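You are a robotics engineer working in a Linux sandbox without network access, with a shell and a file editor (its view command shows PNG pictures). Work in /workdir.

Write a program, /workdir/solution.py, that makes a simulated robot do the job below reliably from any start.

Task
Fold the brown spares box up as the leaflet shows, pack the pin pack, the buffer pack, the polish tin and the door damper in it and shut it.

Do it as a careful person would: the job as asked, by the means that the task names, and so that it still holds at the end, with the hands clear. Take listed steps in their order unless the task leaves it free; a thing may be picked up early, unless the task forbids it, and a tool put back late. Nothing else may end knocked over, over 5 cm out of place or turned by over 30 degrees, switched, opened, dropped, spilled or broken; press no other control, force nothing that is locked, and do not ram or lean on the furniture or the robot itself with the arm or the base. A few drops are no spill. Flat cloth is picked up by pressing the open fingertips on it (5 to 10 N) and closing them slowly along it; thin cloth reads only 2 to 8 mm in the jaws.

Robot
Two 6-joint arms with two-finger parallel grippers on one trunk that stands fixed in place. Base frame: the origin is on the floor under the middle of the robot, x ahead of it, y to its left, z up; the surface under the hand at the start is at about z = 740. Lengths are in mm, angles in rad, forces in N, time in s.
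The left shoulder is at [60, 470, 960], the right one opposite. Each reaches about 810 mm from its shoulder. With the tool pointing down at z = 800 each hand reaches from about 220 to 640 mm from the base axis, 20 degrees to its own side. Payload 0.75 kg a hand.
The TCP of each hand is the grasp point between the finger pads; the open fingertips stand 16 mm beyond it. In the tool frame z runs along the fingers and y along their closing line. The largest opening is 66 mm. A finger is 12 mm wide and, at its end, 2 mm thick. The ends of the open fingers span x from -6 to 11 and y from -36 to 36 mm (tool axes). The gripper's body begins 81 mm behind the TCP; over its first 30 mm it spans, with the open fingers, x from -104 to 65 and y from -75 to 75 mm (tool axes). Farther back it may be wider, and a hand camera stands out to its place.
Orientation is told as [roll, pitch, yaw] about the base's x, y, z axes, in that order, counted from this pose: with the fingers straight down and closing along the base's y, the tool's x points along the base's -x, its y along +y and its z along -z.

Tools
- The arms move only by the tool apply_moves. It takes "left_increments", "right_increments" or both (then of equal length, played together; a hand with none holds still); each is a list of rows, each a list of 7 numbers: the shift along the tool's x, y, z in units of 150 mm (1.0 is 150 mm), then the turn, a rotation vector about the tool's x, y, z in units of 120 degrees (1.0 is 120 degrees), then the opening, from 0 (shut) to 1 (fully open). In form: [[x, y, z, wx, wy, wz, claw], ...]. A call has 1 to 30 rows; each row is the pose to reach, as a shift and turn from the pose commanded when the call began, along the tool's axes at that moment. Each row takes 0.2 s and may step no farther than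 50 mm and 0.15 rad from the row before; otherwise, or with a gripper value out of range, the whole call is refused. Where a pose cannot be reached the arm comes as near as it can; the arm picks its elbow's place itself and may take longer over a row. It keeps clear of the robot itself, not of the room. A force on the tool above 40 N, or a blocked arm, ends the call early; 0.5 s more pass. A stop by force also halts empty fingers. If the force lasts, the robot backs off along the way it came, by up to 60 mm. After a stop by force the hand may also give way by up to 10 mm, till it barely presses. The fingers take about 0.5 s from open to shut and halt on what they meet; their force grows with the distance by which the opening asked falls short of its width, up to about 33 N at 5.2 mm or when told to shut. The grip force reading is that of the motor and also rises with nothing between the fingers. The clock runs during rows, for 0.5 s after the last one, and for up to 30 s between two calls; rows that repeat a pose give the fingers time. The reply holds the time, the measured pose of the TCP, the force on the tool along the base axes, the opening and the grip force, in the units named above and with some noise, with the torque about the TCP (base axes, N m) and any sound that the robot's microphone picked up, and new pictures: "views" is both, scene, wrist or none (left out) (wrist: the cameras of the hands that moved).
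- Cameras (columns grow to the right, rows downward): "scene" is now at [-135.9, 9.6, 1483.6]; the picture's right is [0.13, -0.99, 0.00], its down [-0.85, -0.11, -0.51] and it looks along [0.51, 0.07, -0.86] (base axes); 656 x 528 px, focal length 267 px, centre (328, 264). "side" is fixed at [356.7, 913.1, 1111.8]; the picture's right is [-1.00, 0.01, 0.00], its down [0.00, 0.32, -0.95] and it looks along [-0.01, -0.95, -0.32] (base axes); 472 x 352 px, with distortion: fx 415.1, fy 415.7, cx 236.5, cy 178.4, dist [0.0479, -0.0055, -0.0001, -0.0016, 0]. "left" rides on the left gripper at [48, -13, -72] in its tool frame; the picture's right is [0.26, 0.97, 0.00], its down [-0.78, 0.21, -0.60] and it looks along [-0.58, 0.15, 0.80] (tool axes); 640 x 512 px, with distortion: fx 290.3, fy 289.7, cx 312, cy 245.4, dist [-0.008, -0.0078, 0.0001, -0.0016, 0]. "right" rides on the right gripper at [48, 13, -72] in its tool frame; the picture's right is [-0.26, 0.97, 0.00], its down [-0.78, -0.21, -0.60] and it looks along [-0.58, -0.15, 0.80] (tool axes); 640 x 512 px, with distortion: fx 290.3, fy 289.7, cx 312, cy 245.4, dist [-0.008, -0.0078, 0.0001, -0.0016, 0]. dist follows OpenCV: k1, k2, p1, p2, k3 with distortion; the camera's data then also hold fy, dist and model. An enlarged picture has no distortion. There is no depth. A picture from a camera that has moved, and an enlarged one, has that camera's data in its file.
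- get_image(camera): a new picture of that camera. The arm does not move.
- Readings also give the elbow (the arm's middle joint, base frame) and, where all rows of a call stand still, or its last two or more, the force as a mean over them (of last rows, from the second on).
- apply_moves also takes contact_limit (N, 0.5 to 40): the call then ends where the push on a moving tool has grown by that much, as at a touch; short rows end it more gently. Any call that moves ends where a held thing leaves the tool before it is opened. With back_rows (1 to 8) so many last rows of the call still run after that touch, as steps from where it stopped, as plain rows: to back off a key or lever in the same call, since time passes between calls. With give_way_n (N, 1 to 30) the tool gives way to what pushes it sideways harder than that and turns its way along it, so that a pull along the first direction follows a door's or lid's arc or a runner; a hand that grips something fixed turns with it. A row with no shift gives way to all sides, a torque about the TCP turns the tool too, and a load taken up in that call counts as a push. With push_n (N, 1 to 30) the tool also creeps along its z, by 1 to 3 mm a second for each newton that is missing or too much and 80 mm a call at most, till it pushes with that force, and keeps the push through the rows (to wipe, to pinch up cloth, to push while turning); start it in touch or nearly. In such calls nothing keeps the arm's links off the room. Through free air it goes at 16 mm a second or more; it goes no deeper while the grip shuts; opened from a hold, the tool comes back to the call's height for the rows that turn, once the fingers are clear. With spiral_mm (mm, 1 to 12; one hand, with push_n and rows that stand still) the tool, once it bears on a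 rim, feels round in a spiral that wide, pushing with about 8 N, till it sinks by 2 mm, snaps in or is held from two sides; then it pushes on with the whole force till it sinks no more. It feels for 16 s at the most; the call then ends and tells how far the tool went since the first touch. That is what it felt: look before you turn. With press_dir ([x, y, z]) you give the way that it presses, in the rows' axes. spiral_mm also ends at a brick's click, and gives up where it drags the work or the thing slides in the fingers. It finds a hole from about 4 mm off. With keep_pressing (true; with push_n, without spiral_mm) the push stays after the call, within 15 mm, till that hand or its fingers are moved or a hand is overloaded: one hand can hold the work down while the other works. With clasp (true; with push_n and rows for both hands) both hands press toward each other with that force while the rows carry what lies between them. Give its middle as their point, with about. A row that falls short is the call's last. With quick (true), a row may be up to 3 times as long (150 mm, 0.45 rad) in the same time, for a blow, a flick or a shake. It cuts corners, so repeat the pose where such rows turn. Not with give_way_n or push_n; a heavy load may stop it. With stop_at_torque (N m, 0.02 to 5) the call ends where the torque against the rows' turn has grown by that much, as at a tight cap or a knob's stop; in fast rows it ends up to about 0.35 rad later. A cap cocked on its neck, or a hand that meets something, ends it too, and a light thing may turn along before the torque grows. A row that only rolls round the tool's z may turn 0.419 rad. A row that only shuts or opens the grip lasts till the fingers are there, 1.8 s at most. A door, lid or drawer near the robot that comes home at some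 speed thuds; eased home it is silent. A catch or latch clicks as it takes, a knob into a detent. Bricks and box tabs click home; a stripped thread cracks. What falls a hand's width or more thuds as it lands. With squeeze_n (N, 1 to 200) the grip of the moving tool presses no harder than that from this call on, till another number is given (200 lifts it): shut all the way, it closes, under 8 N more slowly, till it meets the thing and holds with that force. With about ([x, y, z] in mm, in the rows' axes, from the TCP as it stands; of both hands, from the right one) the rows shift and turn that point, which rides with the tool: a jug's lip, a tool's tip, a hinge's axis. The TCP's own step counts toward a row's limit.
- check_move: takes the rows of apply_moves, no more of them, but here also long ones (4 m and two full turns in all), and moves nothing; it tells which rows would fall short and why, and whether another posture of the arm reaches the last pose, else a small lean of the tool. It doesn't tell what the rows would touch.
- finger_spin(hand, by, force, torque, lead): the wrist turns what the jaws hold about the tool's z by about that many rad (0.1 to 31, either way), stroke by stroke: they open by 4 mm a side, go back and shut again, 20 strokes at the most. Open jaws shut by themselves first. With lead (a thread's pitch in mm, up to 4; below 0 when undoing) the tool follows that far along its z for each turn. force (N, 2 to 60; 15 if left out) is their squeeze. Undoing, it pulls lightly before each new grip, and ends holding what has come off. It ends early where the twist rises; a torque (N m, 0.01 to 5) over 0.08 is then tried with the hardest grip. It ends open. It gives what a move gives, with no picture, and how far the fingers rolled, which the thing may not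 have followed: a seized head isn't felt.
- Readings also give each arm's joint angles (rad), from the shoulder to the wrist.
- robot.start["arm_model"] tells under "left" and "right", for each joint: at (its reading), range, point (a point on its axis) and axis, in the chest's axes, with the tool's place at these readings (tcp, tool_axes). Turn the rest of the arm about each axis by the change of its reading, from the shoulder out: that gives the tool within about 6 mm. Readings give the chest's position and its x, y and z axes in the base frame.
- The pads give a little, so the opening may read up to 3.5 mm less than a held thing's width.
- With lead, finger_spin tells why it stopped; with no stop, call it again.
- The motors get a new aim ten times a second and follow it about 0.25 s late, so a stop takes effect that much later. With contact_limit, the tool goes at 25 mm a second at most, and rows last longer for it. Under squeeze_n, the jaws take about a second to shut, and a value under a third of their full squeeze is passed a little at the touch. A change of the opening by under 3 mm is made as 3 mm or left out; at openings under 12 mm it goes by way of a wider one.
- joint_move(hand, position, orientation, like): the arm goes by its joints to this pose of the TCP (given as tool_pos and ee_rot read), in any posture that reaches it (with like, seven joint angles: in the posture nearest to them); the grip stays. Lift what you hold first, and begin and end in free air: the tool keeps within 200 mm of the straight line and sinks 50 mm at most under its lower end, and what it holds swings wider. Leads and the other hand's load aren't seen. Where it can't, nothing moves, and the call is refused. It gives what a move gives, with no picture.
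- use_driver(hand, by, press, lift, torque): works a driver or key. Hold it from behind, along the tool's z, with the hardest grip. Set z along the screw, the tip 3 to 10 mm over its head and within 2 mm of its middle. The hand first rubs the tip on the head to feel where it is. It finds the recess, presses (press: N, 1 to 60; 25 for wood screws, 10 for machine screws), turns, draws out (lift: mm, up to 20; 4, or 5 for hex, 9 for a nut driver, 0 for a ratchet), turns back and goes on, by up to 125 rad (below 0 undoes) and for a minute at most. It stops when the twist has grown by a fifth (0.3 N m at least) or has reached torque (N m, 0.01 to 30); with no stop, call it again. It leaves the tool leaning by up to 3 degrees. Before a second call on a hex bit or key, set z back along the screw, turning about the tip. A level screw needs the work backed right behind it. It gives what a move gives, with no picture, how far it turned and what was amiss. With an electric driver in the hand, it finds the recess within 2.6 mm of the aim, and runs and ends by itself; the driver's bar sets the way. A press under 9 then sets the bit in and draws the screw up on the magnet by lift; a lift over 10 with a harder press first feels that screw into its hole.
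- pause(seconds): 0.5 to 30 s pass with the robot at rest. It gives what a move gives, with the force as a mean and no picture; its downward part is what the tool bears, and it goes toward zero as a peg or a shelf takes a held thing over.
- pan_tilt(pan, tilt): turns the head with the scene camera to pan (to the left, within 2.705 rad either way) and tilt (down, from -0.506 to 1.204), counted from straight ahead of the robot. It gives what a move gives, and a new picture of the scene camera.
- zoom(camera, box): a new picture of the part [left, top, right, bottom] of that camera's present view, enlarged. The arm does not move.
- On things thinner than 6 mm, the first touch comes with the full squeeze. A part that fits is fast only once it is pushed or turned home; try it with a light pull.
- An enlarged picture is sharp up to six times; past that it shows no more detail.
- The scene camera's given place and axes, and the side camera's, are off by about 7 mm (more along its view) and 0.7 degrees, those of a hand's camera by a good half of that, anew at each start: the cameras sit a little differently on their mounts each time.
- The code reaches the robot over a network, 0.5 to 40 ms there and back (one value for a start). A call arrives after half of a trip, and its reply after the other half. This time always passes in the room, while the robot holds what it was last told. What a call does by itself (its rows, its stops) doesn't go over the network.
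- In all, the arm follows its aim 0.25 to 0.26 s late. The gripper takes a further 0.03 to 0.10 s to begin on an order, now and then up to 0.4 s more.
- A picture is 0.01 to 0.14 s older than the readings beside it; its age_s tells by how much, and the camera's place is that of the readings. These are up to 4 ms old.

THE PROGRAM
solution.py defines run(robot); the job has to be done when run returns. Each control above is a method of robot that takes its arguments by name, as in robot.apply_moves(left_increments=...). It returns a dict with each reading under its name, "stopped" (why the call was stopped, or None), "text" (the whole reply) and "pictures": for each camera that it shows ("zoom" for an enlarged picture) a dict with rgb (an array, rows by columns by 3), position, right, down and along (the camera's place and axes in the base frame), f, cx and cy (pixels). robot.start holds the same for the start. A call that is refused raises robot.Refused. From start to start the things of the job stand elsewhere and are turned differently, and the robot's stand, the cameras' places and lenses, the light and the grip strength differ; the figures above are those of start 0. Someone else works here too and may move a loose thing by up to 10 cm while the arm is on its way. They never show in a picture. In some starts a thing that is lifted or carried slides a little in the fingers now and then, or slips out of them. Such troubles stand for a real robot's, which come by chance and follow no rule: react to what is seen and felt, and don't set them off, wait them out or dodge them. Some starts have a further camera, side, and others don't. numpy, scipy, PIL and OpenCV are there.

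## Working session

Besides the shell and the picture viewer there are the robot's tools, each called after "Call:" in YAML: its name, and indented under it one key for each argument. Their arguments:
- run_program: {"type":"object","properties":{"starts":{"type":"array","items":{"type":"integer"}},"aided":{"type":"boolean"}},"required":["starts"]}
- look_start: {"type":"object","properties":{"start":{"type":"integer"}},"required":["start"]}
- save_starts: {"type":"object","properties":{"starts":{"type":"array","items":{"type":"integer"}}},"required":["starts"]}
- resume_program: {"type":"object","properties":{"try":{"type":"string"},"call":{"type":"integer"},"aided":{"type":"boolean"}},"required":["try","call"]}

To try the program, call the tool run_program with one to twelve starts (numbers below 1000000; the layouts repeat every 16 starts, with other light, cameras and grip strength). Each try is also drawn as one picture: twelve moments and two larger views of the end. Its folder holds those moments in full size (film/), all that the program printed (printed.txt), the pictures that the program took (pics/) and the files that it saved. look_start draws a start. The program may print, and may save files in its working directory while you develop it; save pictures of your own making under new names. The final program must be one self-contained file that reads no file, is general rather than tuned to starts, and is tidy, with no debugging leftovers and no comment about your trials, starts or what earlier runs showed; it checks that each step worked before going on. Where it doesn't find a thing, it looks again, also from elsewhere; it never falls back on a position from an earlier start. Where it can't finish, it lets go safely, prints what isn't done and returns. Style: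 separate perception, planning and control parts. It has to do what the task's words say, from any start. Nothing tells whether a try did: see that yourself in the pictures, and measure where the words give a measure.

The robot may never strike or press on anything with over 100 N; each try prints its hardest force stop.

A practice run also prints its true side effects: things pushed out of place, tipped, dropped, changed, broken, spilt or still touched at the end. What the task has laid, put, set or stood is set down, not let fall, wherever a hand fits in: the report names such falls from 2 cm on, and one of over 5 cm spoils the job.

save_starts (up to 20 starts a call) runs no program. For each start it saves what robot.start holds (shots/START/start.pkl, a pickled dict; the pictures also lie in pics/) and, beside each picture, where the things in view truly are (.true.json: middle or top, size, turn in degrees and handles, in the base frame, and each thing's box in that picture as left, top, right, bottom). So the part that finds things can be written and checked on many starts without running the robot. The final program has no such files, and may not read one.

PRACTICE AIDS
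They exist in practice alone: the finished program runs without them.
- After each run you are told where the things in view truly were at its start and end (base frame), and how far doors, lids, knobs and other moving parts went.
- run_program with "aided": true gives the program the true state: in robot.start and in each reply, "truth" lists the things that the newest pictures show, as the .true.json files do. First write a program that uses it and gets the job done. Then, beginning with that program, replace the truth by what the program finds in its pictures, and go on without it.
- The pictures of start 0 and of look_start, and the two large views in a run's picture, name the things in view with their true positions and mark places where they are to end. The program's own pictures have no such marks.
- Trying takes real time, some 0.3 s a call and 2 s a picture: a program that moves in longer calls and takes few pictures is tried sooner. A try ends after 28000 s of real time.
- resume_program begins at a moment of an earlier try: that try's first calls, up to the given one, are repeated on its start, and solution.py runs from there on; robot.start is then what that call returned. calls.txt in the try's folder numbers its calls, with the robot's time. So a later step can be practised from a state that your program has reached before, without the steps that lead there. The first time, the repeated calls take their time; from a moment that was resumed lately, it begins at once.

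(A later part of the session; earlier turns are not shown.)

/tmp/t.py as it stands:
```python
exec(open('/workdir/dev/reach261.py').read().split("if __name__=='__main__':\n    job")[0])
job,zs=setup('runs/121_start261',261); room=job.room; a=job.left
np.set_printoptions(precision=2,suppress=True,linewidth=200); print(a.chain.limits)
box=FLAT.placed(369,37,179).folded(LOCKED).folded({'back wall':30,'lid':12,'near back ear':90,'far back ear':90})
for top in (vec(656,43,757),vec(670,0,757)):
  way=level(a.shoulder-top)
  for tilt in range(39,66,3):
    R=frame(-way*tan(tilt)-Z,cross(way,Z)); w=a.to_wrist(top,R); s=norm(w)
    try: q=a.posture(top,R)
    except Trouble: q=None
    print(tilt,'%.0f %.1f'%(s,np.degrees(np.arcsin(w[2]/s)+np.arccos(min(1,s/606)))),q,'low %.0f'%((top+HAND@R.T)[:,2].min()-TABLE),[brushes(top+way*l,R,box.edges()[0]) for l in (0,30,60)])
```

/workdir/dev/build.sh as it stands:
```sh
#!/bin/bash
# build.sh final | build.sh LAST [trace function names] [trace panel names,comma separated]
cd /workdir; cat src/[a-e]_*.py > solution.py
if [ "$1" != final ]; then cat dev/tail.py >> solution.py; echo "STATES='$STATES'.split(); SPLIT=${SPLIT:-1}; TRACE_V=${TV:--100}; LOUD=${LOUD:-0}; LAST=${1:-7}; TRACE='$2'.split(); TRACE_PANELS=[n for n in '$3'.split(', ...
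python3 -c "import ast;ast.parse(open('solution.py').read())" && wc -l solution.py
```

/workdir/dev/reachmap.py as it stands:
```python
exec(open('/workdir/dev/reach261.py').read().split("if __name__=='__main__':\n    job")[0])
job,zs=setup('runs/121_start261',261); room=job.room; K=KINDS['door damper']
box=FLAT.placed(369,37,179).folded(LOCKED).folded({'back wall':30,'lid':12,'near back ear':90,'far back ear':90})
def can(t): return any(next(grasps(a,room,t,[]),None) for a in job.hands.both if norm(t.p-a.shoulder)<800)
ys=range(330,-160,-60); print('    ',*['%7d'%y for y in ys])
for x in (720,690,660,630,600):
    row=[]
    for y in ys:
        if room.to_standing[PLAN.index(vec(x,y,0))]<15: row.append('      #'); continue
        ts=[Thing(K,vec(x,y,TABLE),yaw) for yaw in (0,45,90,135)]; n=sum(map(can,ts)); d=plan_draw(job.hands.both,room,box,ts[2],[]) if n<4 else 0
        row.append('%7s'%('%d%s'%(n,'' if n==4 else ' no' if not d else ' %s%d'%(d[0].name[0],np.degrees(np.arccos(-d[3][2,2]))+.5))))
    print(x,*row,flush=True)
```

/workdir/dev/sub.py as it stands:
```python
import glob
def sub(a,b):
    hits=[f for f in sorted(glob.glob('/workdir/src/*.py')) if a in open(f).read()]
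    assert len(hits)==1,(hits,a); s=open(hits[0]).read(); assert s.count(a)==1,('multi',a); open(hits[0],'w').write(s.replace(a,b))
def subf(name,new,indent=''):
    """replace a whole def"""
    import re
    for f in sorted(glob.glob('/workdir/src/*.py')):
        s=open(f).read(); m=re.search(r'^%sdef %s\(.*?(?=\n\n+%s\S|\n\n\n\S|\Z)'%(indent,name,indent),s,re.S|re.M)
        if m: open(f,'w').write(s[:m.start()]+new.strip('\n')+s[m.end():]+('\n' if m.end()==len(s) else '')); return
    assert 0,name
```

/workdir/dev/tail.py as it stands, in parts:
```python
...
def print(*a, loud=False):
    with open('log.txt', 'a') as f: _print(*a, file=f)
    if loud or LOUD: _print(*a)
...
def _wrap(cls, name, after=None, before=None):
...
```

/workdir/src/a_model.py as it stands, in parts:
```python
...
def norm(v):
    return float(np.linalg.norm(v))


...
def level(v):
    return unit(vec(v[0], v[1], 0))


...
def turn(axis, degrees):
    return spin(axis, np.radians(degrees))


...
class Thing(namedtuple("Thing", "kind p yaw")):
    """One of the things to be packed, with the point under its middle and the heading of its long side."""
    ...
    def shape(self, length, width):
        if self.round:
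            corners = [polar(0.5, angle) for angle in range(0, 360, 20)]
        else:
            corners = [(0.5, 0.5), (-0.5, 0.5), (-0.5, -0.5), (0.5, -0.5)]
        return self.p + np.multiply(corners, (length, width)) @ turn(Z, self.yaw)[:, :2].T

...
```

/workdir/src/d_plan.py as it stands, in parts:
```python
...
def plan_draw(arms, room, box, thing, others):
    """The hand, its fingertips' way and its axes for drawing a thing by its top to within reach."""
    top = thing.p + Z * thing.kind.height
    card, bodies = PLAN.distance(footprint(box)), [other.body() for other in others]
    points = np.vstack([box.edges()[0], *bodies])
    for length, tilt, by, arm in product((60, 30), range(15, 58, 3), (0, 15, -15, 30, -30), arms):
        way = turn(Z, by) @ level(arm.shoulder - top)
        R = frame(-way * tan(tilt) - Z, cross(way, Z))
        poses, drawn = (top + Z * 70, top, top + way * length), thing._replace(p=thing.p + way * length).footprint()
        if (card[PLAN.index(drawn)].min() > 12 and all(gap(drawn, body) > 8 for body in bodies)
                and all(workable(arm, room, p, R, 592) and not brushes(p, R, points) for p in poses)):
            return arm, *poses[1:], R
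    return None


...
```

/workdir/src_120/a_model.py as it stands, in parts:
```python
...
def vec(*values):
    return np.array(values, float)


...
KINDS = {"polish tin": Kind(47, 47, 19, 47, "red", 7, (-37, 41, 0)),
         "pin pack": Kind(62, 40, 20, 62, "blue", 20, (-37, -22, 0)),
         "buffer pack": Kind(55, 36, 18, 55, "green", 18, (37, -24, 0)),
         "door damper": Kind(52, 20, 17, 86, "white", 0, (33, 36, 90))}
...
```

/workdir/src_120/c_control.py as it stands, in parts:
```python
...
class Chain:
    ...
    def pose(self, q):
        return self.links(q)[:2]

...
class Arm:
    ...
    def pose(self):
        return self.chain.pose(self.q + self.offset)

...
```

```bash
cd /workdir && PYTHONPATH=dev python3 - <<'E'
from sub import *
sub('''    top = thing.p + Z * thing.kind.height
    card, bodies''','''    ends = thing.shape(thing.kind.length - 28, 0) + Z * thing.kind.height
    card, bodies''')
sub('''        way = turn(Z, by) @ level(arm.shoulder - top)
''','''        top = ends[np.argmin(np.linalg.norm(ends - arm.shoulder, axis=1))]
        way = turn(Z, by) @ level(arm.shoulder - top)
''')
E
python3 dev/reachmap.py; cat >> /tmp/t.py <<'E'
print(plan_draw(job.hands.both,room,box,Thing(KINDS['door damper'],vec(656,43,740),71),[Thing(KINDS['pin pack'],vec(565,215,740),116)]))
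E
python3 /tmp/t.py | tail -4
cat >> dev/tail.py <<'E'
_wrap(Job, 'slide', after=lambda s, r, arm, start, end, R, force: print('   #%d slid' % SPY.n, arm.name, start, end, 'tilt %.0f' % np.degrees(np.arccos(-R[2, 2])), 'tip', arm.pose()[0], 'F', arm.force, loud=True))
E
dev/build.sh && awk 'length>120' src/*.py
```

```text
         330     270     210     150      90      30     -30     -90    -150
720       4       4       4   0 l48    0 no       #       #       #       #
690       4       4       4       4   0 l51       #       #       #       #
660       4       4       4       4       4    0 no    0 no       4       4
630       4       4       4       4       4       4       4       4       4
600       4       4       4       4       4       4       4       4       4
63 587 4.1 [ 0.66  1.31  0.69 -0.    0.05  0.  ] low 5 [np.False_, np.False_, np.True_]
(<__main__.Arm object at 0x7fbf40421d30>, array([659.91,  54.35, 757.  ]), array([610.6 ,  88.53, 757.  ]), array([[-0.52,  0.57,  0.64],
       [ 0.36,  0.82, -0.44],
       [-0.78,  0.  , -0.63]]))
2314 solution.py
```

Call:
run_program:
  starts: [257,261,264,265,266,267,268,269,270,271,272,273]

```text
start 257: the program ran to its end; ended at 1344 s after 784 calls; force stops 0; side effects: none; picture: runs/122_start257/film.png
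truly, at the start (base frame, mm): brown spares box middle [428.0, -180.0, 741.0], turned 144.0 degrees; pin pack middle [264.0, 53.0, 750.0], turned 93.0 degrees; brown spares box inside top [427.0, -182.0, 743.0], turned 144.0 degrees; buffer pack middle [455.0, 206.0, 749.0], turned -80.0 degrees; polish tin middle [558.0, 123.0, 749.0], turned 39.0 degrees; door damper middle [317.0, 166.0, 748.0], turned -116.0 degrees; brown spares box right side middle [330.0, -108.0, 741.0], turned to 0.0 degrees (shut 90.0, open 0.0); brown spares box right front ear middle [393.0, -22.0, 741.0], turned to -0.0 degrees (shut 90.0, open 0.0); brown spares box right back ear middle [267.0, -195.0, 741.0], turned to 0.0 degrees (shut 90.0, open 0.0); brown spares box front wall middle [492.0, -94.0, 741.0], turned to -0.0 degrees (shut 90.0, open 0.0); brown spares box back wall middle [365.0, -267.0, 741.0], turned to -0.0 degrees (shut 90.0, open 0.0); brown spares box wall top middle [509.0, -70.0, 741.0], turned to -0.0 degrees (shut 90.0, open 0.0); brown spares box inner wall middle [525.0, -47.0, 741.0], turned to -0.0 degrees (shut 90.0, open 0.0); brown spares box right lid wing middle [213.0, -286.0, 741.0], turned to 0.0 degrees (shut 90.0, open 0.0); brown spares box left side middle [527.0, -252.0, 741.0], turned to 0.0 degrees (shut 90.0, open 0.0); brown spares box lid middle [305.0, -349.0, 741.0], turned to 0.0 degrees (shut 90.0, open 0.0)
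truly, at the end (base frame, mm): brown spares box middle [377.0, 63.0, 741.0], turned 180.0 degrees; pin pack middle [416.0, 78.0, 753.0], turned 88.0 degrees; brown spares box inside top [377.0, 61.0, 743.0], turned 180.0 degrees; buffer pack middle [342.0, 85.0, 752.0], turned -91.0 degrees; polish tin middle [416.0, 15.0, 752.0], turned -35.0 degrees; door damper middle [352.0, 27.0, 751.0], turned -1.0 degrees; brown spares box wall top middle [378.0, 141.0, 793.0], turned to 82.7 degrees (shut 90.0, open 0.0); brown spares box right front ear middle [311.0, 141.0, 767.0], turned to 89.6 degrees (shut 90.0, open 0.0); brown spares box front wall middle [378.0, 144.0, 767.0], turned to 89.5 degrees (shut 90.0, open 0.0); brown spares box inner wall middle [378.0, 137.0, 768.0], turned to 96.5 degrees (shut 90.0, open 0.0); brown spares box lid flap middle [378.0, 133.0, 768.0], turned to 86.2 degrees (shut 90.0, open 0.0); brown spares box left front ear middle [445.0, 141.0, 767.0], turned to 89.6 degrees (shut 90.0, open 0.0)
truly, parts that move: brown spares box right side turns from 90 (shut) to 0 (open) degrees: 0 at the start, 0 to 160.4 on the way, 90 at the end; brown spares box right front ear turns from 90 (shut) to 0 (open) degrees: -0 at the start, -77 to 149.9 on the way, 89.6 at the end; brown spares box right back ear turns from 90 (shut) to 0 (open) degrees: 0 at the start, -76.9 to 156.3 on the way, 89.5 at the end; brown spares box front wall turns from 90 (shut) to 0 (open) degrees: -0 at the start, -0 to 90.5 on the way, 89.5 at the end; brown spares box back wall turns from 90 (shut) to 0 (open) degrees: -0 at the start, -0.8 to 90.5 on the way, 87.7 at the end; brown spares box wall top turns from 90 (shut) to 0 (open) degrees: -0 at the start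, -0.1 to 97.6 on the way, 82.7 at the end; brown spares box inner wall turns from 90 (shut) to 0 (open) degrees: -0 at the start, -1.6 to 109.3 on the way, 96.5 at the end; brown spares box right lid wing turns from 90 (shut) to 0 (open) degrees: 0 at the start, 0 to 170.7 on the way, 100.8 at the end
END call 784 t 1344

start 261: the program ran to its end; ended at 1288 s after 747 calls; force stops 0; side effects: none; picture: runs/122_start261/film.png
truly, at the start (base frame, mm): brown spares box middle [416.0, -169.0, 741.0], turned -162.0 degrees; pin pack middle [567.0, 215.0, 750.0], turned -64.0 degrees; brown spares box inside top [416.0, -171.0, 743.0], turned -162.0 degrees; buffer pack middle [430.0, 109.0, 749.0], turned -111.0 degrees; polish tin middle [561.0, 129.0, 749.0], turned -4.0 degrees; door damper middle [598.0, 33.0, 748.0], turned -105.0 degrees; brown spares box front wall middle [383.0, -67.0, 741.0], turned to -0.0 degrees (shut 90.0, open 0.0); brown spares box right front ear middle [267.0, -104.0, 741.0], turned to -0.0 degrees (shut 90.0, open 0.0); brown spares box wall top middle [374.0, -39.0, 741.0], turned to -0.0 degrees (shut 90.0, open 0.0); brown spares box inner wall middle [366.0, -12.0, 741.0], turned to -0.0 degrees (shut 90.0, open 0.0); brown spares box right side middle [299.0, -206.0, 741.0], turned to 0.0 degrees (shut 90.0, open 0.0); brown spares box left front ear middle [499.0, -30.0, 741.0], turned to -0.0 degrees (shut 90.0, open 0.0); brown spares box left side middle [532.0, -132.0, 741.0], turned to 0.0 degrees (shut 90.0, open 0.0); brown spares box back wall middle [448.0, -271.0, 741.0], turned to -0.0 degrees (shut 90.0, open 0.0); brown spares box right back ear middle [332.0, -308.0, 741.0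], turned to 0.0 degrees (shut 90.0, open 0.0); brown spares box left back ear middle [564.0, -234.0, 741.0], turned to 0.0 degrees (shut 90.0, open 0.0)
truly, at the end (base frame, mm): brown spares box middle [386.0, 47.0, 741.0], turned 180.0 degrees; pin pack middle [424.0, 69.0, 753.0], turned -90.0 degrees; brown spares box inside top [386.0, 45.0, 743.0], turned 180.0 degrees; buffer pack middle [347.0, 73.0, 752.0], turned -90.0 degrees; polish tin middle [421.0, 7.0, 752.0], turned -64.0 degrees; door damper middle [359.0, 8.0, 751.0], turned 0.0 degrees; brown spares box wall top middle [387.0, 126.0, 793.0], turned to 83.6 degrees (shut 90.0, open 0.0); brown spares box front wall middle [387.0, 129.0, 767.0], turned to 89.5 degrees (shut 90.0, open 0.0); brown spares box right front ear middle [319.0, 126.0, 767.0], turned to 89.6 degrees (shut 90.0, open 0.0); brown spares box inner wall middle [387.0, 122.0, 768.0], turned to 95.6 degrees (shut 90.0, open 0.0); brown spares box lid flap middle [386.0, 117.0, 766.0], turned to 85.6 degrees (shut 90.0, open 0.0); brown spares box left front ear middle [454.0, 125.0, 767.0], turned to 89.6 degrees (shut 90.0, open 0.0)
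truly, parts that move: brown spares box front wall turns from 90 (shut) to 0 (open) degrees: -0 at the start, -0 to 90.5 on the way, 89.5 at the end; brown spares box right front ear turns from 90 (shut) to 0 (open) degrees: -0 at the start, -68.9 to 150.6 on the way, 89.6 at the end; brown spares box wall top turns from 90 (shut) to 0 (open) degrees: -0 at the start, -0.1 to 98.2 on the way, 83.6 at the end; brown spares box inner wall turns from 90 (shut) to 0 (open) degrees: -0 at the start, -2.9 to 109.4 on the way, 95.6 at the end; brown spares box right side turns from 90 (shut) to 0 (open) degrees: 0 at the start, 0 to 157.9 on the way, 90.1 at the end; brown spares box left front ear turns from 90 (shut) to 0 (open) degrees: -0 at the start, -72 to 144.7 on the way, 89.6 at the end; brown spares box left side turns from 90 (shut) to 0 (open) degrees: 0 at the start, 0 to 159 on the way, 90 at the end; brown spares box back wall turns from 90 (shut) to 0 (open) degrees: -0 at the start, -0.3 to 90.6 on the way, 87.7 at the end
END call 747 t 1288

start 264: the program ran to its end; ended at 1377 s after 805 calls; force stops 0; side effects: none; picture: runs/122_start264/film.png
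truly, at the start (base frame, mm): brown spares box middle [430.0, -203.0, 741.0], turned -177.0 degrees; pin pack middle [457.0, 81.0, 750.0], turned 163.0 degrees; brown spares box inside top [430.0, -205.0, 743.0], turned -177.0 degrees; buffer pack middle [469.0, 182.0, 749.0], turned -78.0 degrees; polish tin middle [637.0, -112.0, 749.0], turned 63.0 degrees; door damper middle [536.0, 138.0, 748.0], turned 78.0 degrees; brown spares box right front ear middle [302.0, -102.0, 741.0], turned to -0.0 degrees (shut 90.0, open 0.0); brown spares box right side middle [308.0, -210.0, 741.0], turned to 0.0 degrees (shut 90.0, open 0.0); brown spares box front wall middle [424.0, -96.0, 741.0], turned to -0.0 degrees (shut 90.0, open 0.0); brown spares box wall top middle [423.0, -67.0, 741.0], turned to -0.0 degrees (shut 90.0, open 0.0); brown spares box inner wall middle [421.0, -39.0, 741.0], turned to -0.0 degrees (shut 90.0, open 0.0); brown spares box right back ear middle [314.0, -316.0, 741.0], turned to 0.0 degrees (shut 90.0, open 0.0); brown spares box back wall middle [436.0, -310.0, 741.0], turned to -0.0 degrees (shut 90.0, open 0.0); brown spares box left front ear middle [546.0, -89.0, 741.0], turned to -0.0 degrees (shut 90.0, open 0.0); brown spares box left side middle [552.0, -196.0, 741.0], turned to 0.0 degrees (shut 90.0, open 0.0); brown spares box right lid wing middle [330.0, -421.0, 741.0], turned to 0.0 degrees (shut 90.0, open 0.0)
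truly, at the end (base frame, mm): brown spares box middle [386.0, 46.0, 741.0], turned -180.0 degrees; pin pack middle [423.0, 65.0, 753.0], turned 90.0 degrees; brown spares box inside top [386.0, 44.0, 743.0], turned -180.0 degrees; buffer pack middle [349.0, 68.0, 752.0], turned -90.0 degrees; polish tin middle [422.0, 9.0, 752.0], turned 124.0 degrees; door damper middle [348.0, 7.0, 751.0], turned 179.0 degrees; brown spares box wall top middle [386.0, 124.0, 793.0], turned to 82.9 degrees (shut 90.0, open 0.0); brown spares box front wall middle [386.0, 128.0, 767.0], turned to 89.5 degrees (shut 90.0, open 0.0); brown spares box right front ear middle [319.0, 124.0, 767.0], turned to 89.6 degrees (shut 90.0, open 0.0); brown spares box inner wall middle [386.0, 120.0, 768.0], turned to 96.2 degrees (shut 90.0, open 0.0); brown spares box lid flap middle [386.0, 116.0, 767.0], turned to 85.7 degrees (shut 90.0, open 0.0); brown spares box left front ear middle [453.0, 125.0, 767.0], turned to 89.6 degrees (shut 90.0, open 0.0)
truly, parts that move: brown spares box right front ear turns from 90 (shut) to 0 (open) degrees: -0 at the start, -60.8 to 150.5 on the way, 89.6 at the end; brown spares box right side turns from 90 (shut) to 0 (open) degrees: 0 at the start, 0 to 155.5 on the way, 90.4 at the end; brown spares box front wall turns from 90 (shut) to 0 (open) degrees: -0 at the start, -0 to 90.5 on the way, 89.5 at the end; brown spares box wall top turns from 90 (shut) to 0 (open) degrees: -0 at the start, -0.1 to 97.9 on the way, 82.9 at the end; brown spares box inner wall turns from 90 (shut) to 0 (open) degrees: -0 at the start, -2.9 to 108.7 on the way, 96.2 at the end; brown spares box right back ear turns from 90 (shut) to 0 (open) degrees: 0 at the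 start, -60.8 to 157 on the way, 89.8 at the end; brown spares box back wall turns from 90 (shut) to 0 (open) degrees: -0 at the start, -0.3 to 90.5 on the way, 87.7 at the end; brown spares box left front ear turns from 90 (shut) to 0 (open) degrees: -0 at the start, -60.3 to 147.3 on the way, 89.6 at the end
END call 805 t 1377

start 265: the program ran to its end; ended at 1308 s after 794 calls; force stops 0; side effects: none; picture: runs/122_start265/film.png
truly, at the start (base frame, mm): brown spares box middle [332.0, -210.0, 741.0], turned 175.0 degrees; pin pack middle [388.0, 84.0, 750.0], turned 62.0 degrees; brown spares box inside top [332.0, -212.0, 743.0], turned 175.0 degrees; buffer pack middle [498.0, 112.0, 749.0], turned -82.0 degrees; polish tin middle [290.0, 58.0, 749.0], turned 53.0 degrees; door damper middle [589.0, 139.0, 748.0], turned -64.0 degrees; brown spares box left side middle [454.0, -220.0, 741.0], turned to 0.0 degrees (shut 90.0, open 0.0); brown spares box back wall middle [323.0, -317.0, 741.0], turned to -0.0 degrees (shut 90.0, open 0.0); brown spares box front wall middle [341.0, -103.0, 741.0], turned to -0.0 degrees (shut 90.0, open 0.0); brown spares box left back ear middle [445.0, -327.0, 741.0], turned to 0.0 degrees (shut 90.0, open 0.0); brown spares box wall top middle [343.0, -75.0, 741.0], turned to -0.0 degrees (shut 90.0, open 0.0); brown spares box left front ear middle [462.0, -113.0, 741.0], turned to -0.0 degrees (shut 90.0, open 0.0); brown spares box right side middle [210.0, -200.0, 741.0], turned to 0.0 degrees (shut 90.0, open 0.0); brown spares box inner wall middle [345.0, -46.0, 741.0], turned to -0.0 degrees (shut 90.0, open 0.0); brown spares box right back ear middle [202.0, -307.0, 741.0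], turned to 0.0 degrees (shut 90.0, open 0.0); brown spares box right front ear middle [219.0, -93.0, 741.0], turned to -0.0 degrees (shut 90.0, open 0.0)
truly, at the end (base frame, mm): brown spares box middle [383.0, 63.0, 741.0], turned -179.0 degrees; pin pack middle [422.0, 83.0, 753.0], turned 90.0 degrees; brown spares box inside top [383.0, 61.0, 743.0], turned -179.0 degrees; buffer pack middle [346.0, 86.0, 752.0], turned -88.0 degrees; polish tin middle [424.0, 19.0, 752.0], turned 23.0 degrees; door damper middle [364.0, 25.0, 751.0], turned 1.0 degrees; brown spares box wall top middle [382.0, 141.0, 793.0], turned to 83.1 degrees (shut 90.0, open 0.0); brown spares box front wall middle [382.0, 145.0, 767.0], turned to 89.5 degrees (shut 90.0, open 0.0); brown spares box right front ear middle [315.0, 140.0, 767.0], turned to 89.6 degrees (shut 90.0, open 0.0); brown spares box inner wall middle [382.0, 138.0, 768.0], turned to 96.0 degrees (shut 90.0, open 0.0); brown spares box lid flap middle [382.0, 133.0, 767.0], turned to 85.7 degrees (shut 90.0, open 0.0); brown spares box left front ear middle [450.0, 142.0, 767.0], turned to 89.6 degrees (shut 90.0, open 0.0)
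truly, parts that move: brown spares box left side turns from 90 (shut) to 0 (open) degrees: 0 at the start, 0 to 147.7 on the way, 89.8 at the end; brown spares box back wall turns from 90 (shut) to 0 (open) degrees: -0 at the start, -1.1 to 90.6 on the way, 87.7 at the end; brown spares box front wall turns from 90 (shut) to 0 (open) degrees: -0 at the start, -0 to 90.8 on the way, 89.5 at the end; brown spares box left back ear turns from 90 (shut) to 0 (open) degrees: 0 at the start, -31.2 to 159.6 on the way, 89.5 at the end; brown spares box wall top turns from 90 (shut) to 0 (open) degrees: -0 at the start, -0.1 to 97.5 on the way, 83.1 at the end; brown spares box left front ear turns from 90 (shut) to 0 (open) degrees: -0 at the start, -31.2 to 143 on the way, 89.6 at the end; brown spares box right side turns from 90 (shut) to 0 (open) degrees: 0 at the start, 0 to 156.4 on the way, 90 at the end; brown spares box inner wall turns from 90 (shut) to 0 (open) degrees: -0 at the start, -0.2 to 108.9 on the way, 96 at the end
END call 794 t 1308

start 266: the program ran to its end; ended at 1243 s after 748 calls; force stops 0; side effects: none; picture: runs/122_start266/film.png
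truly, at the start (base frame, mm): brown spares box middle [448.0, -102.0, 741.0], turned 157.0 degrees; pin pack middle [287.0, 77.0, 750.0], turned 81.0 degrees; brown spares box inside top [447.0, -103.0, 743.0], turned 157.0 degrees; buffer pack middle [431.0, 196.0, 749.0], turned 69.0 degrees; polish tin middle [577.0, 321.0, 749.0], turned 71.0 degrees; door damper middle [509.0, 244.0, 748.0], turned -96.0 degrees; brown spares box right side middle [335.0, -55.0, 741.0], turned to 0.0 degrees (shut 90.0, open 0.0); brown spares box right back ear middle [294.0, -154.0, 741.0], turned to 0.0 degrees (shut 90.0, open 0.0); brown spares box back wall middle [407.0, -201.0, 741.0], turned to -0.0 degrees (shut 90.0, open 0.0); brown spares box right front ear middle [377.0, 44.0, 741.0], turned to -0.0 degrees (shut 90.0, open 0.0); brown spares box front wall middle [489.0, -3.0, 741.0], turned to -0.0 degrees (shut 90.0, open 0.0); brown spares box right lid wing middle [263.0, -255.0, 741.0], turned to 0.0 degrees (shut 90.0, open 0.0); brown spares box wall top middle [500.0, 24.0, 741.0], turned to -0.0 degrees (shut 90.0, open 0.0); brown spares box lid middle [368.0, -295.0, 741.0], turned to 0.0 degrees (shut 90.0, open 0.0); brown spares box inner wall middle [511.0, 50.0, 741.0], turned to -0.0 degrees (shut 90.0, open 0.0); brown spares box left side middle [561.0, -149.0, 741.0], turned to 0.0 degrees (shut 90.0, open 0.0)
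truly, at the end (base frame, mm): brown spares box middle [387.0, 53.0, 741.0], turned -180.0 degrees; pin pack middle [420.0, 75.0, 753.0], turned 91.0 degrees; brown spares box inside top [387.0, 51.0, 743.0], turned -180.0 degrees; buffer pack middle [340.0, 86.0, 752.0], turned 91.0 degrees; polish tin middle [421.0, 11.0, 752.0], turned -4.0 degrees; door damper middle [357.0, 7.0, 751.0], turned -89.0 degrees; brown spares box wall top middle [386.0, 131.0, 793.0], turned to 82.7 degrees (shut 90.0, open 0.0); brown spares box right front ear middle [319.0, 131.0, 767.0], turned to 89.6 degrees (shut 90.0, open 0.0); brown spares box front wall middle [386.0, 135.0, 767.0], turned to 89.5 degrees (shut 90.0, open 0.0); brown spares box inner wall middle [386.0, 127.0, 768.0], turned to 96.4 degrees (shut 90.0, open 0.0); brown spares box lid flap middle [386.0, 123.0, 766.0], turned to 85.4 degrees (shut 90.0, open 0.0); brown spares box left front ear middle [453.0, 132.0, 767.0], turned to 89.6 degrees (shut 90.0, open 0.0)
truly, parts that move: brown spares box right side turns from 90 (shut) to 0 (open) degrees: 0 at the start, 0 to 154.7 on the way, 90 at the end; brown spares box right back ear turns from 90 (shut) to 0 (open) degrees: 0 at the start, -58.3 to 156.1 on the way, 89.5 at the end; brown spares box back wall turns from 90 (shut) to 0 (open) degrees: -0 at the start, -0.3 to 90.5 on the way, 87.7 at the end; brown spares box right front ear turns from 90 (shut) to 0 (open) degrees: -0 at the start, -58.4 to 148.6 on the way, 89.6 at the end; brown spares box front wall turns from 90 (shut) to 0 (open) degrees: -0 at the start, -0 to 90.5 on the way, 89.5 at the end; brown spares box right lid wing turns from 90 (shut) to 0 (open) degrees: 0 at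 the start, 0 to 172 on the way, 101.8 at the end; brown spares box wall top turns from 90 (shut) to 0 (open) degrees: -0 at the start, -0.1 to 98.3 on the way, 82.7 at the end; brown spares box lid turns from 90 (shut) to 0 (open) degrees: 0 at the start, -0.2 to 94.4 on the way, 94.4 at the end
   #93 inspect pin pack [274.4 146.2 750. ] L [0.2 1.  0. ] T [0. 0. 1.] flat | truth None None None
   #93 TROUBLE the fingers missed the pin pack @ carry:1636 take_hold:1654
END call 748 t 1243

start 267: the program ran to its end; ended at 1223 s after 708 calls; force stops 0; side effects: none; picture: runs/122_start267/film.png
truly, at the start (base frame, mm): brown spares box middle [359.0, 10.0, 741.0], turned 178.0 degrees; pin pack middle [294.0, 256.0, 750.0], turned 78.0 degrees; brown spares box inside top [359.0, 9.0, 743.0], turned 178.0 degrees; buffer pack middle [474.0, 258.0, 749.0], turned 151.0 degrees; polish tin middle [575.0, 207.0, 749.0], turned -77.0 degrees; door damper middle [378.0, 284.0, 748.0], turned -62.0 degrees; brown spares box right side middle [237.0, 14.0, 741.0], turned to 0.0 degrees (shut 90.0, open 0.0); brown spares box right back ear middle [234.0, -93.0, 741.0], turned to 0.0 degrees (shut 90.0, open 0.0); brown spares box back wall middle [356.0, -97.0, 741.0], turned to -0.0 degrees (shut 90.0, open 0.0); brown spares box inner wall middle [363.0, 175.0, 741.0], turned to -0.0 degrees (shut 90.0, open 0.0); brown spares box right front ear middle [240.0, 121.0, 741.0], turned to -0.0 degrees (shut 90.0, open 0.0); brown spares box front wall middle [362.0, 118.0, 741.0], turned to -0.0 degrees (shut 90.0, open 0.0); brown spares box wall top middle [363.0, 146.0, 741.0], turned to -0.0 degrees (shut 90.0, open 0.0); brown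 spares box right lid wing middle [241.0, -199.0, 741.0], turned to 0.0 degrees (shut 90.0, open 0.0); brown spares box left side middle [481.0, 7.0, 741.0], turned to 0.0 degrees (shut 90.0, open 0.0); brown spares box lid middle [353.0, -199.0, 741.0], turned to 0.0 degrees (shut 90.0, open 0.0)
truly, at the end (base frame, mm): brown spares box middle [377.0, 54.0, 741.0], turned 179.0 degrees; pin pack middle [416.0, 73.0, 753.0], turned 88.0 degrees; brown spares box inside top [377.0, 52.0, 743.0], turned 179.0 degrees; buffer pack middle [342.0, 77.0, 752.0], turned 89.0 degrees; polish tin middle [418.0, 9.0, 752.0], turned -149.0 degrees; door damper middle [353.0, 16.0, 751.0], turned -1.0 degrees; brown spares box wall top middle [378.0, 132.0, 793.0], turned to 82.7 degrees (shut 90.0, open 0.0); brown spares box right front ear middle [311.0, 133.0, 767.0], turned to 89.6 degrees (shut 90.0, open 0.0); brown spares box front wall middle [378.0, 135.0, 767.0], turned to 89.5 degrees (shut 90.0, open 0.0); brown spares box inner wall middle [378.0, 128.0, 768.0], turned to 96.5 degrees (shut 90.0, open 0.0); brown spares box lid flap middle [378.0, 124.0, 766.0], turned to 85.4 degrees (shut 90.0, open 0.0); brown spares box left front ear middle [445.0, 131.0, 767.0], turned to 89.6 degrees (shut 90.0, open 0.0)
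truly, parts that move: brown spares box right side turns from 90 (shut) to 0 (open) degrees: 0 at the start, 0 to 160.5 on the way, 90 at the end; brown spares box right back ear turns from 90 (shut) to 0 (open) degrees: 0 at the start, -77.1 to 161.3 on the way, 89.7 at the end; brown spares box back wall turns from 90 (shut) to 0 (open) degrees: -0 at the start, -0.2 to 90.6 on the way, 87.7 at the end; brown spares box inner wall turns from 90 (shut) to 0 (open) degrees: -0 at the start, -1.5 to 109.3 on the way, 96.5 at the end; brown spares box right front ear turns from 90 (shut) to 0 (open) degrees: -0 at the start, -77.1 to 147.4 on the way, 89.6 at the end; brown spares box front wall turns from 90 (shut) to 0 (open) degrees: -0 at the start, -0 to 90.6 on the way, 89.5 at the end; brown spares box wall top turns from 90 (shut) to 0 (open) degrees: -0 at the start, -0.1 to 98.2 on the way, 82.7 at the end; brown spares box right lid wing turns from 90 (shut) to 0 (open) degrees: 0 at the start, 0 to 170.4 on the way, 100.5 at the end
END call 708 t 1223

start 268: the program ran to its end; ended at 1407 s after 875 calls; force stops 0; side effects: none; picture: runs/122_start268/film.png
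truly, at the start (base frame, mm): brown spares box middle [315.0, -128.0, 741.0], turned -149.0 degrees; pin pack middle [407.0, 131.0, 750.0], turned -168.0 degrees; brown spares box inside top [316.0, -130.0, 743.0], turned -149.0 degrees; buffer pack middle [566.0, 53.0, 749.0], turned -7.0 degrees; polish tin middle [222.0, 198.0, 749.0], turned -74.0 degrees; door damper middle [309.0, 122.0, 748.0], turned -154.0 degrees; brown spares box left side middle [419.0, -65.0, 741.0], turned to 0.0 degrees (shut 90.0, open 0.0); brown spares box front wall middle [259.0, -36.0, 741.0], turned to -0.0 degrees (shut 90.0, open 0.0); brown spares box left front ear middle [364.0, 27.0, 741.0], turned to -0.0 degrees (shut 90.0, open 0.0); brown spares box back wall middle [370.0, -220.0, 741.0], turned to -0.0 degrees (shut 90.0, open 0.0); brown spares box wall top middle [244.0, -12.0, 741.0], turned to -0.0 degrees (shut 90.0, open 0.0); brown spares box left back ear middle [475.0, -156.0, 741.0], turned to 0.0 degrees (shut 90.0, open 0.0); brown spares box inner wall middle [230.0, 13.0, 741.0], turned to -0.0 degrees (shut 90.0, open 0.0); brown spares box right side middle [210.0, -191.0, 741.0], turned to 0.0 degrees (shut 90.0, open 0.0); brown spares box right back ear middle [266.0, -283.0, 741.0], turned to 0.0 degrees (shut 90.0, open 0.0); brown spares box lid middle [423.0, -307.0, 741.0], turned to 0.0 degrees (shut 90.0, open 0.0)
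truly, at the end (base frame, mm): brown spares box middle [390.0, 63.0, 741.0], turned -178.0 degrees; pin pack middle [428.0, 87.0, 753.0], turned 91.0 degrees; brown spares box inside top [390.0, 61.0, 743.0], turned -178.0 degrees; buffer pack middle [354.0, 84.0, 752.0], turned -88.0 degrees; polish tin middle [431.0, 22.0, 752.0], turned -173.0 degrees; door damper middle [353.0, 26.0, 751.0], turned -178.0 degrees; brown spares box wall top middle [388.0, 141.0, 793.0], turned to 82.2 degrees (shut 90.0, open 0.0); brown spares box front wall middle [387.0, 145.0, 767.0], turned to 89.5 degrees (shut 90.0, open 0.0); brown spares box inner wall middle [388.0, 137.0, 768.0], turned to 97.0 degrees (shut 90.0, open 0.0); brown spares box lid flap middle [388.0, 133.0, 769.0], turned to 86.5 degrees (shut 90.0, open 0.0); brown spares box left front ear middle [455.0, 143.0, 767.0], turned to 89.6 degrees (shut 90.0, open 0.0); leaflet middle [665.0, -223.0, 873.0], turned -77.0 degrees
truly, parts that move: brown spares box left side turns from 90 (shut) to 0 (open) degrees: 0 at the start, 0 to 149.1 on the way, 89.3 at the end; brown spares box front wall turns from 90 (shut) to 0 (open) degrees: -0 at the start, -0 to 90.6 on the way, 89.5 at the end; brown spares box left front ear turns from 90 (shut) to 0 (open) degrees: -0 at the start, -37.5 to 147.9 on the way, 89.6 at the end; brown spares box back wall turns from 90 (shut) to 0 (open) degrees: -0 at the start, -0.7 to 90.5 on the way, 87.7 at the end; brown spares box wall top turns from 90 (shut) to 0 (open) degrees: -0 at the start, -0.1 to 97.4 on the way, 82.2 at the end; brown spares box left back ear turns from 90 (shut) to 0 (open) degrees: 0 at the start, -37.4 to 155.9 on the way, 89.7 at the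 end; brown spares box inner wall turns from 90 (shut) to 0 (open) degrees: -0 at the start, -1.6 to 109.3 on the way, 97 at the end; brown spares box right side turns from 90 (shut) to 0 (open) degrees: 0 at the start, 0 to 154.9 on the way, 90.1 at the end
   #118 inspect door damper [404.3 113.1 748.5] L [0.9 0.4 0. ] T [0. 0. 1.] flat | truth None None None
   #118 TROUBLE the fingers missed the door damper @ carry:1636 take_hold:1654
END call 875 t 1407

start 269: the program ran to its end; ended at 1320 s after 773 calls; force stops 0; side effects: none; picture: runs/122_start269/film.png
truly, at the start (base frame, mm): brown spares box middle [437.0, -202.0, 741.0], turned -163.0 degrees; pin pack middle [584.0, 97.0, 750.0], turned -29.0 degrees; brown spares box inside top [437.0, -204.0, 743.0], turned -163.0 degrees; buffer pack middle [325.0, 53.0, 749.0], turned -166.0 degrees; polish tin middle [408.0, 277.0, 749.0], turned 101.0 degrees; door damper middle [499.0, 204.0, 748.0], turned -148.0 degrees; brown spares box front wall middle [406.0, -99.0, 741.0], turned to -0.0 degrees (shut 90.0, open 0.0); brown spares box wall top middle [398.0, -71.0, 741.0], turned to -0.0 degrees (shut 90.0, open 0.0); brown spares box right front ear middle [289.0, -134.0, 741.0], turned to -0.0 degrees (shut 90.0, open 0.0); brown spares box inner wall middle [390.0, -44.0, 741.0], turned to -0.0 degrees (shut 90.0, open 0.0); brown spares box right side middle [320.0, -237.0, 741.0], turned to 0.0 degrees (shut 90.0, open 0.0); brown spares box left front ear middle [523.0, -64.0, 741.0], turned to -0.0 degrees (shut 90.0, open 0.0); brown spares box left side middle [554.0, -167.0, 741.0], turned to 0.0 degrees (shut 90.0, open 0.0); brown spares box back wall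 middle [467.0, -305.0, 741.0], turned to -0.0 degrees (shut 90.0, open 0.0); brown spares box right back ear middle [350.0, -339.0, 741.0], turned to 0.0 degrees (shut 90.0, open 0.0); brown spares box left back ear middle [584.0, -270.0, 741.0], turned to 0.0 degrees (shut 90.0, open 0.0)
truly, at the end (base frame, mm): brown spares box middle [384.0, 49.0, 741.0], turned -180.0 degrees; pin pack middle [420.0, 66.0, 753.0], turned -91.0 degrees; brown spares box inside top [384.0, 47.0, 743.0], turned -180.0 degrees; buffer pack middle [349.0, 71.0, 752.0], turned 90.0 degrees; polish tin middle [421.0, 6.0, 752.0], turned 41.0 degrees; door damper middle [346.0, 12.0, 751.0], turned 179.0 degrees; brown spares box wall top middle [384.0, 128.0, 793.0], turned to 83.3 degrees (shut 90.0, open 0.0); brown spares box front wall middle [384.0, 131.0, 767.0], turned to 89.5 degrees (shut 90.0, open 0.0); brown spares box right front ear middle [317.0, 127.0, 767.0], turned to 89.6 degrees (shut 90.0, open 0.0); brown spares box inner wall middle [384.0, 124.0, 768.0], turned to 95.8 degrees (shut 90.0, open 0.0); brown spares box lid flap middle [384.0, 119.0, 766.0], turned to 85.5 degrees (shut 90.0, open 0.0); brown spares box left front ear middle [452.0, 127.0, 767.0], turned to 89.6 degrees (shut 90.0, open 0.0)
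truly, parts that move: brown spares box front wall turns from 90 (shut) to 0 (open) degrees: -0 at the start, -0 to 90.5 on the way, 89.5 at the end; brown spares box wall top turns from 90 (shut) to 0 (open) degrees: -0 at the start, -0.2 to 98.3 on the way, 83.3 at the end; brown spares box right front ear turns from 90 (shut) to 0 (open) degrees: -0 at the start, -57.8 to 148.7 on the way, 89.6 at the end; brown spares box inner wall turns from 90 (shut) to 0 (open) degrees: -0 at the start, -0.1 to 109.1 on the way, 95.8 at the end; brown spares box right side turns from 90 (shut) to 0 (open) degrees: 0 at the start, 0 to 154.6 on the way, 90 at the end; brown spares box left front ear turns from 90 (shut) to 0 (open) degrees: -0 at the start, -64.1 to 147.7 on the way, 89.6 at the end; brown spares box left side turns from 90 (shut) to 0 (open) degrees: 0 at the start, 0 to 156.6 on the way, 90 at the end; brown spares box back wall turns from 90 (shut) to 0 (open) degrees: -0 at the start, -0.4 to 90.6 on the way, 87.7 at the end
   #92 inspect buffer pack [381.6  46.9 749. ] L [1.  0.3 0. ] T [0. 0. 1.] flat | truth None None None
   #92 TROUBLE the fingers missed the buffer pack @ carry:1636 take_hold:1654
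END call 773 t 1320

start 270: the program ran to its end; ended at 1292 s after 765 calls; force stops 0; side effects: none; picture: runs/122_start270/film.png
truly, at the start (base frame, mm): brown spares box middle [274.0, -219.0, 741.0], turned 171.0 degrees; pin pack middle [258.0, 187.0, 750.0], turned 56.0 degrees; brown spares box inside top [273.0, -221.0, 743.0], turned 171.0 degrees; buffer pack middle [333.0, 53.0, 749.0], turned 57.0 degrees; polish tin middle [379.0, 201.0, 749.0], turned -129.0 degrees; door damper middle [465.0, 9.0, 748.0], turned 137.0 degrees; brown spares box front wall middle [290.0, -113.0, 741.0], turned to -0.0 degrees (shut 90.0, open 0.0); brown spares box wall top middle [295.0, -85.0, 741.0], turned to -0.0 degrees (shut 90.0, open 0.0); brown spares box inner wall middle [299.0, -57.0, 741.0], turned to -0.0 degrees (shut 90.0, open 0.0); brown spares box left front ear middle [411.0, -132.0, 741.0], turned to -0.0 degrees (shut 90.0, open 0.0); brown spares box left side middle [394.0, -239.0, 741.0], turned to 0.0 degrees (shut 90.0, open 0.0); brown spares box right front ear middle [170.0, -94.0, 741.0], turned to -0.0 degrees (shut 90.0, open 0.0); brown spares box right side middle [153.0, -200.0, 741.0], turned to 0.0 degrees (shut 90.0, open 0.0); brown spares box back wall middle [257.0, -325.0, 741.0], turned to -0.0 degrees (shut 90.0, open 0.0); brown spares box left back ear middle [377.0, -344.0, 741.0], turned to 0.0 degrees (shut 90.0, open 0.0); leaflet middle [685.0, -143.0, 873.0], turned -76.0 degrees
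truly, at the end (base frame, mm): brown spares box middle [378.0, 53.0, 741.0], turned -180.0 degrees; pin pack middle [418.0, 72.0, 753.0], turned 90.0 degrees; brown spares box inside top [378.0, 52.0, 743.0], turned -180.0 degrees; buffer pack middle [342.0, 76.0, 752.0], turned 90.0 degrees; polish tin middle [417.0, 9.0, 752.0], turned -174.0 degrees; door damper middle [340.0, 17.0, 751.0], turned 180.0 degrees; brown spares box wall top middle [378.0, 132.0, 793.0], turned to 82.5 degrees (shut 90.0, open 0.0); brown spares box right front ear middle [311.0, 131.0, 767.0], turned to 89.6 degrees (shut 90.0, open 0.0); brown spares box front wall middle [378.0, 135.0, 767.0], turned to 89.5 degrees (shut 90.0, open 0.0); brown spares box inner wall middle [378.0, 128.0, 768.0], turned to 96.6 degrees (shut 90.0, open 0.0); brown spares box lid flap middle [378.0, 123.0, 766.0], turned to 85.5 degrees (shut 90.0, open 0.0); brown spares box left front ear middle [445.0, 132.0, 767.0], turned to 89.6 degrees (shut 90.0, open 0.0)
truly, parts that move: brown spares box front wall turns from 90 (shut) to 0 (open) degrees: -0 at the start, -0 to 90.5 on the way, 89.5 at the end; brown spares box wall top turns from 90 (shut) to 0 (open) degrees: -0 at the start, -0.1 to 98.3 on the way, 82.5 at the end; brown spares box inner wall turns from 90 (shut) to 0 (open) degrees: -0 at the start, -1.5 to 109.3 on the way, 96.6 at the end; brown spares box left front ear turns from 90 (shut) to 0 (open) degrees: -0 at the start, -56.6 to 145.9 on the way, 89.6 at the end; brown spares box left side turns from 90 (shut) to 0 (open) degrees: 0 at the start, 0 to 154.3 on the way, 90 at the end; brown spares box right front ear turns from 90 (shut) to 0 (open) degrees: -0 at the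 start, -62.3 to 148.6 on the way, 89.6 at the end; brown spares box right side turns from 90 (shut) to 0 (open) degrees: 0 at the start, 0 to 155.9 on the way, 90 at the end; brown spares box back wall turns from 90 (shut) to 0 (open) degrees: -0 at the start, -0.4 to 90.6 on the way, 87.7 at the end
END call 765 t 1292

start 271: the program ran to its end; ended at 1322 s after 768 calls; force stops 0; side effects: none; picture: runs/122_start271/film.png
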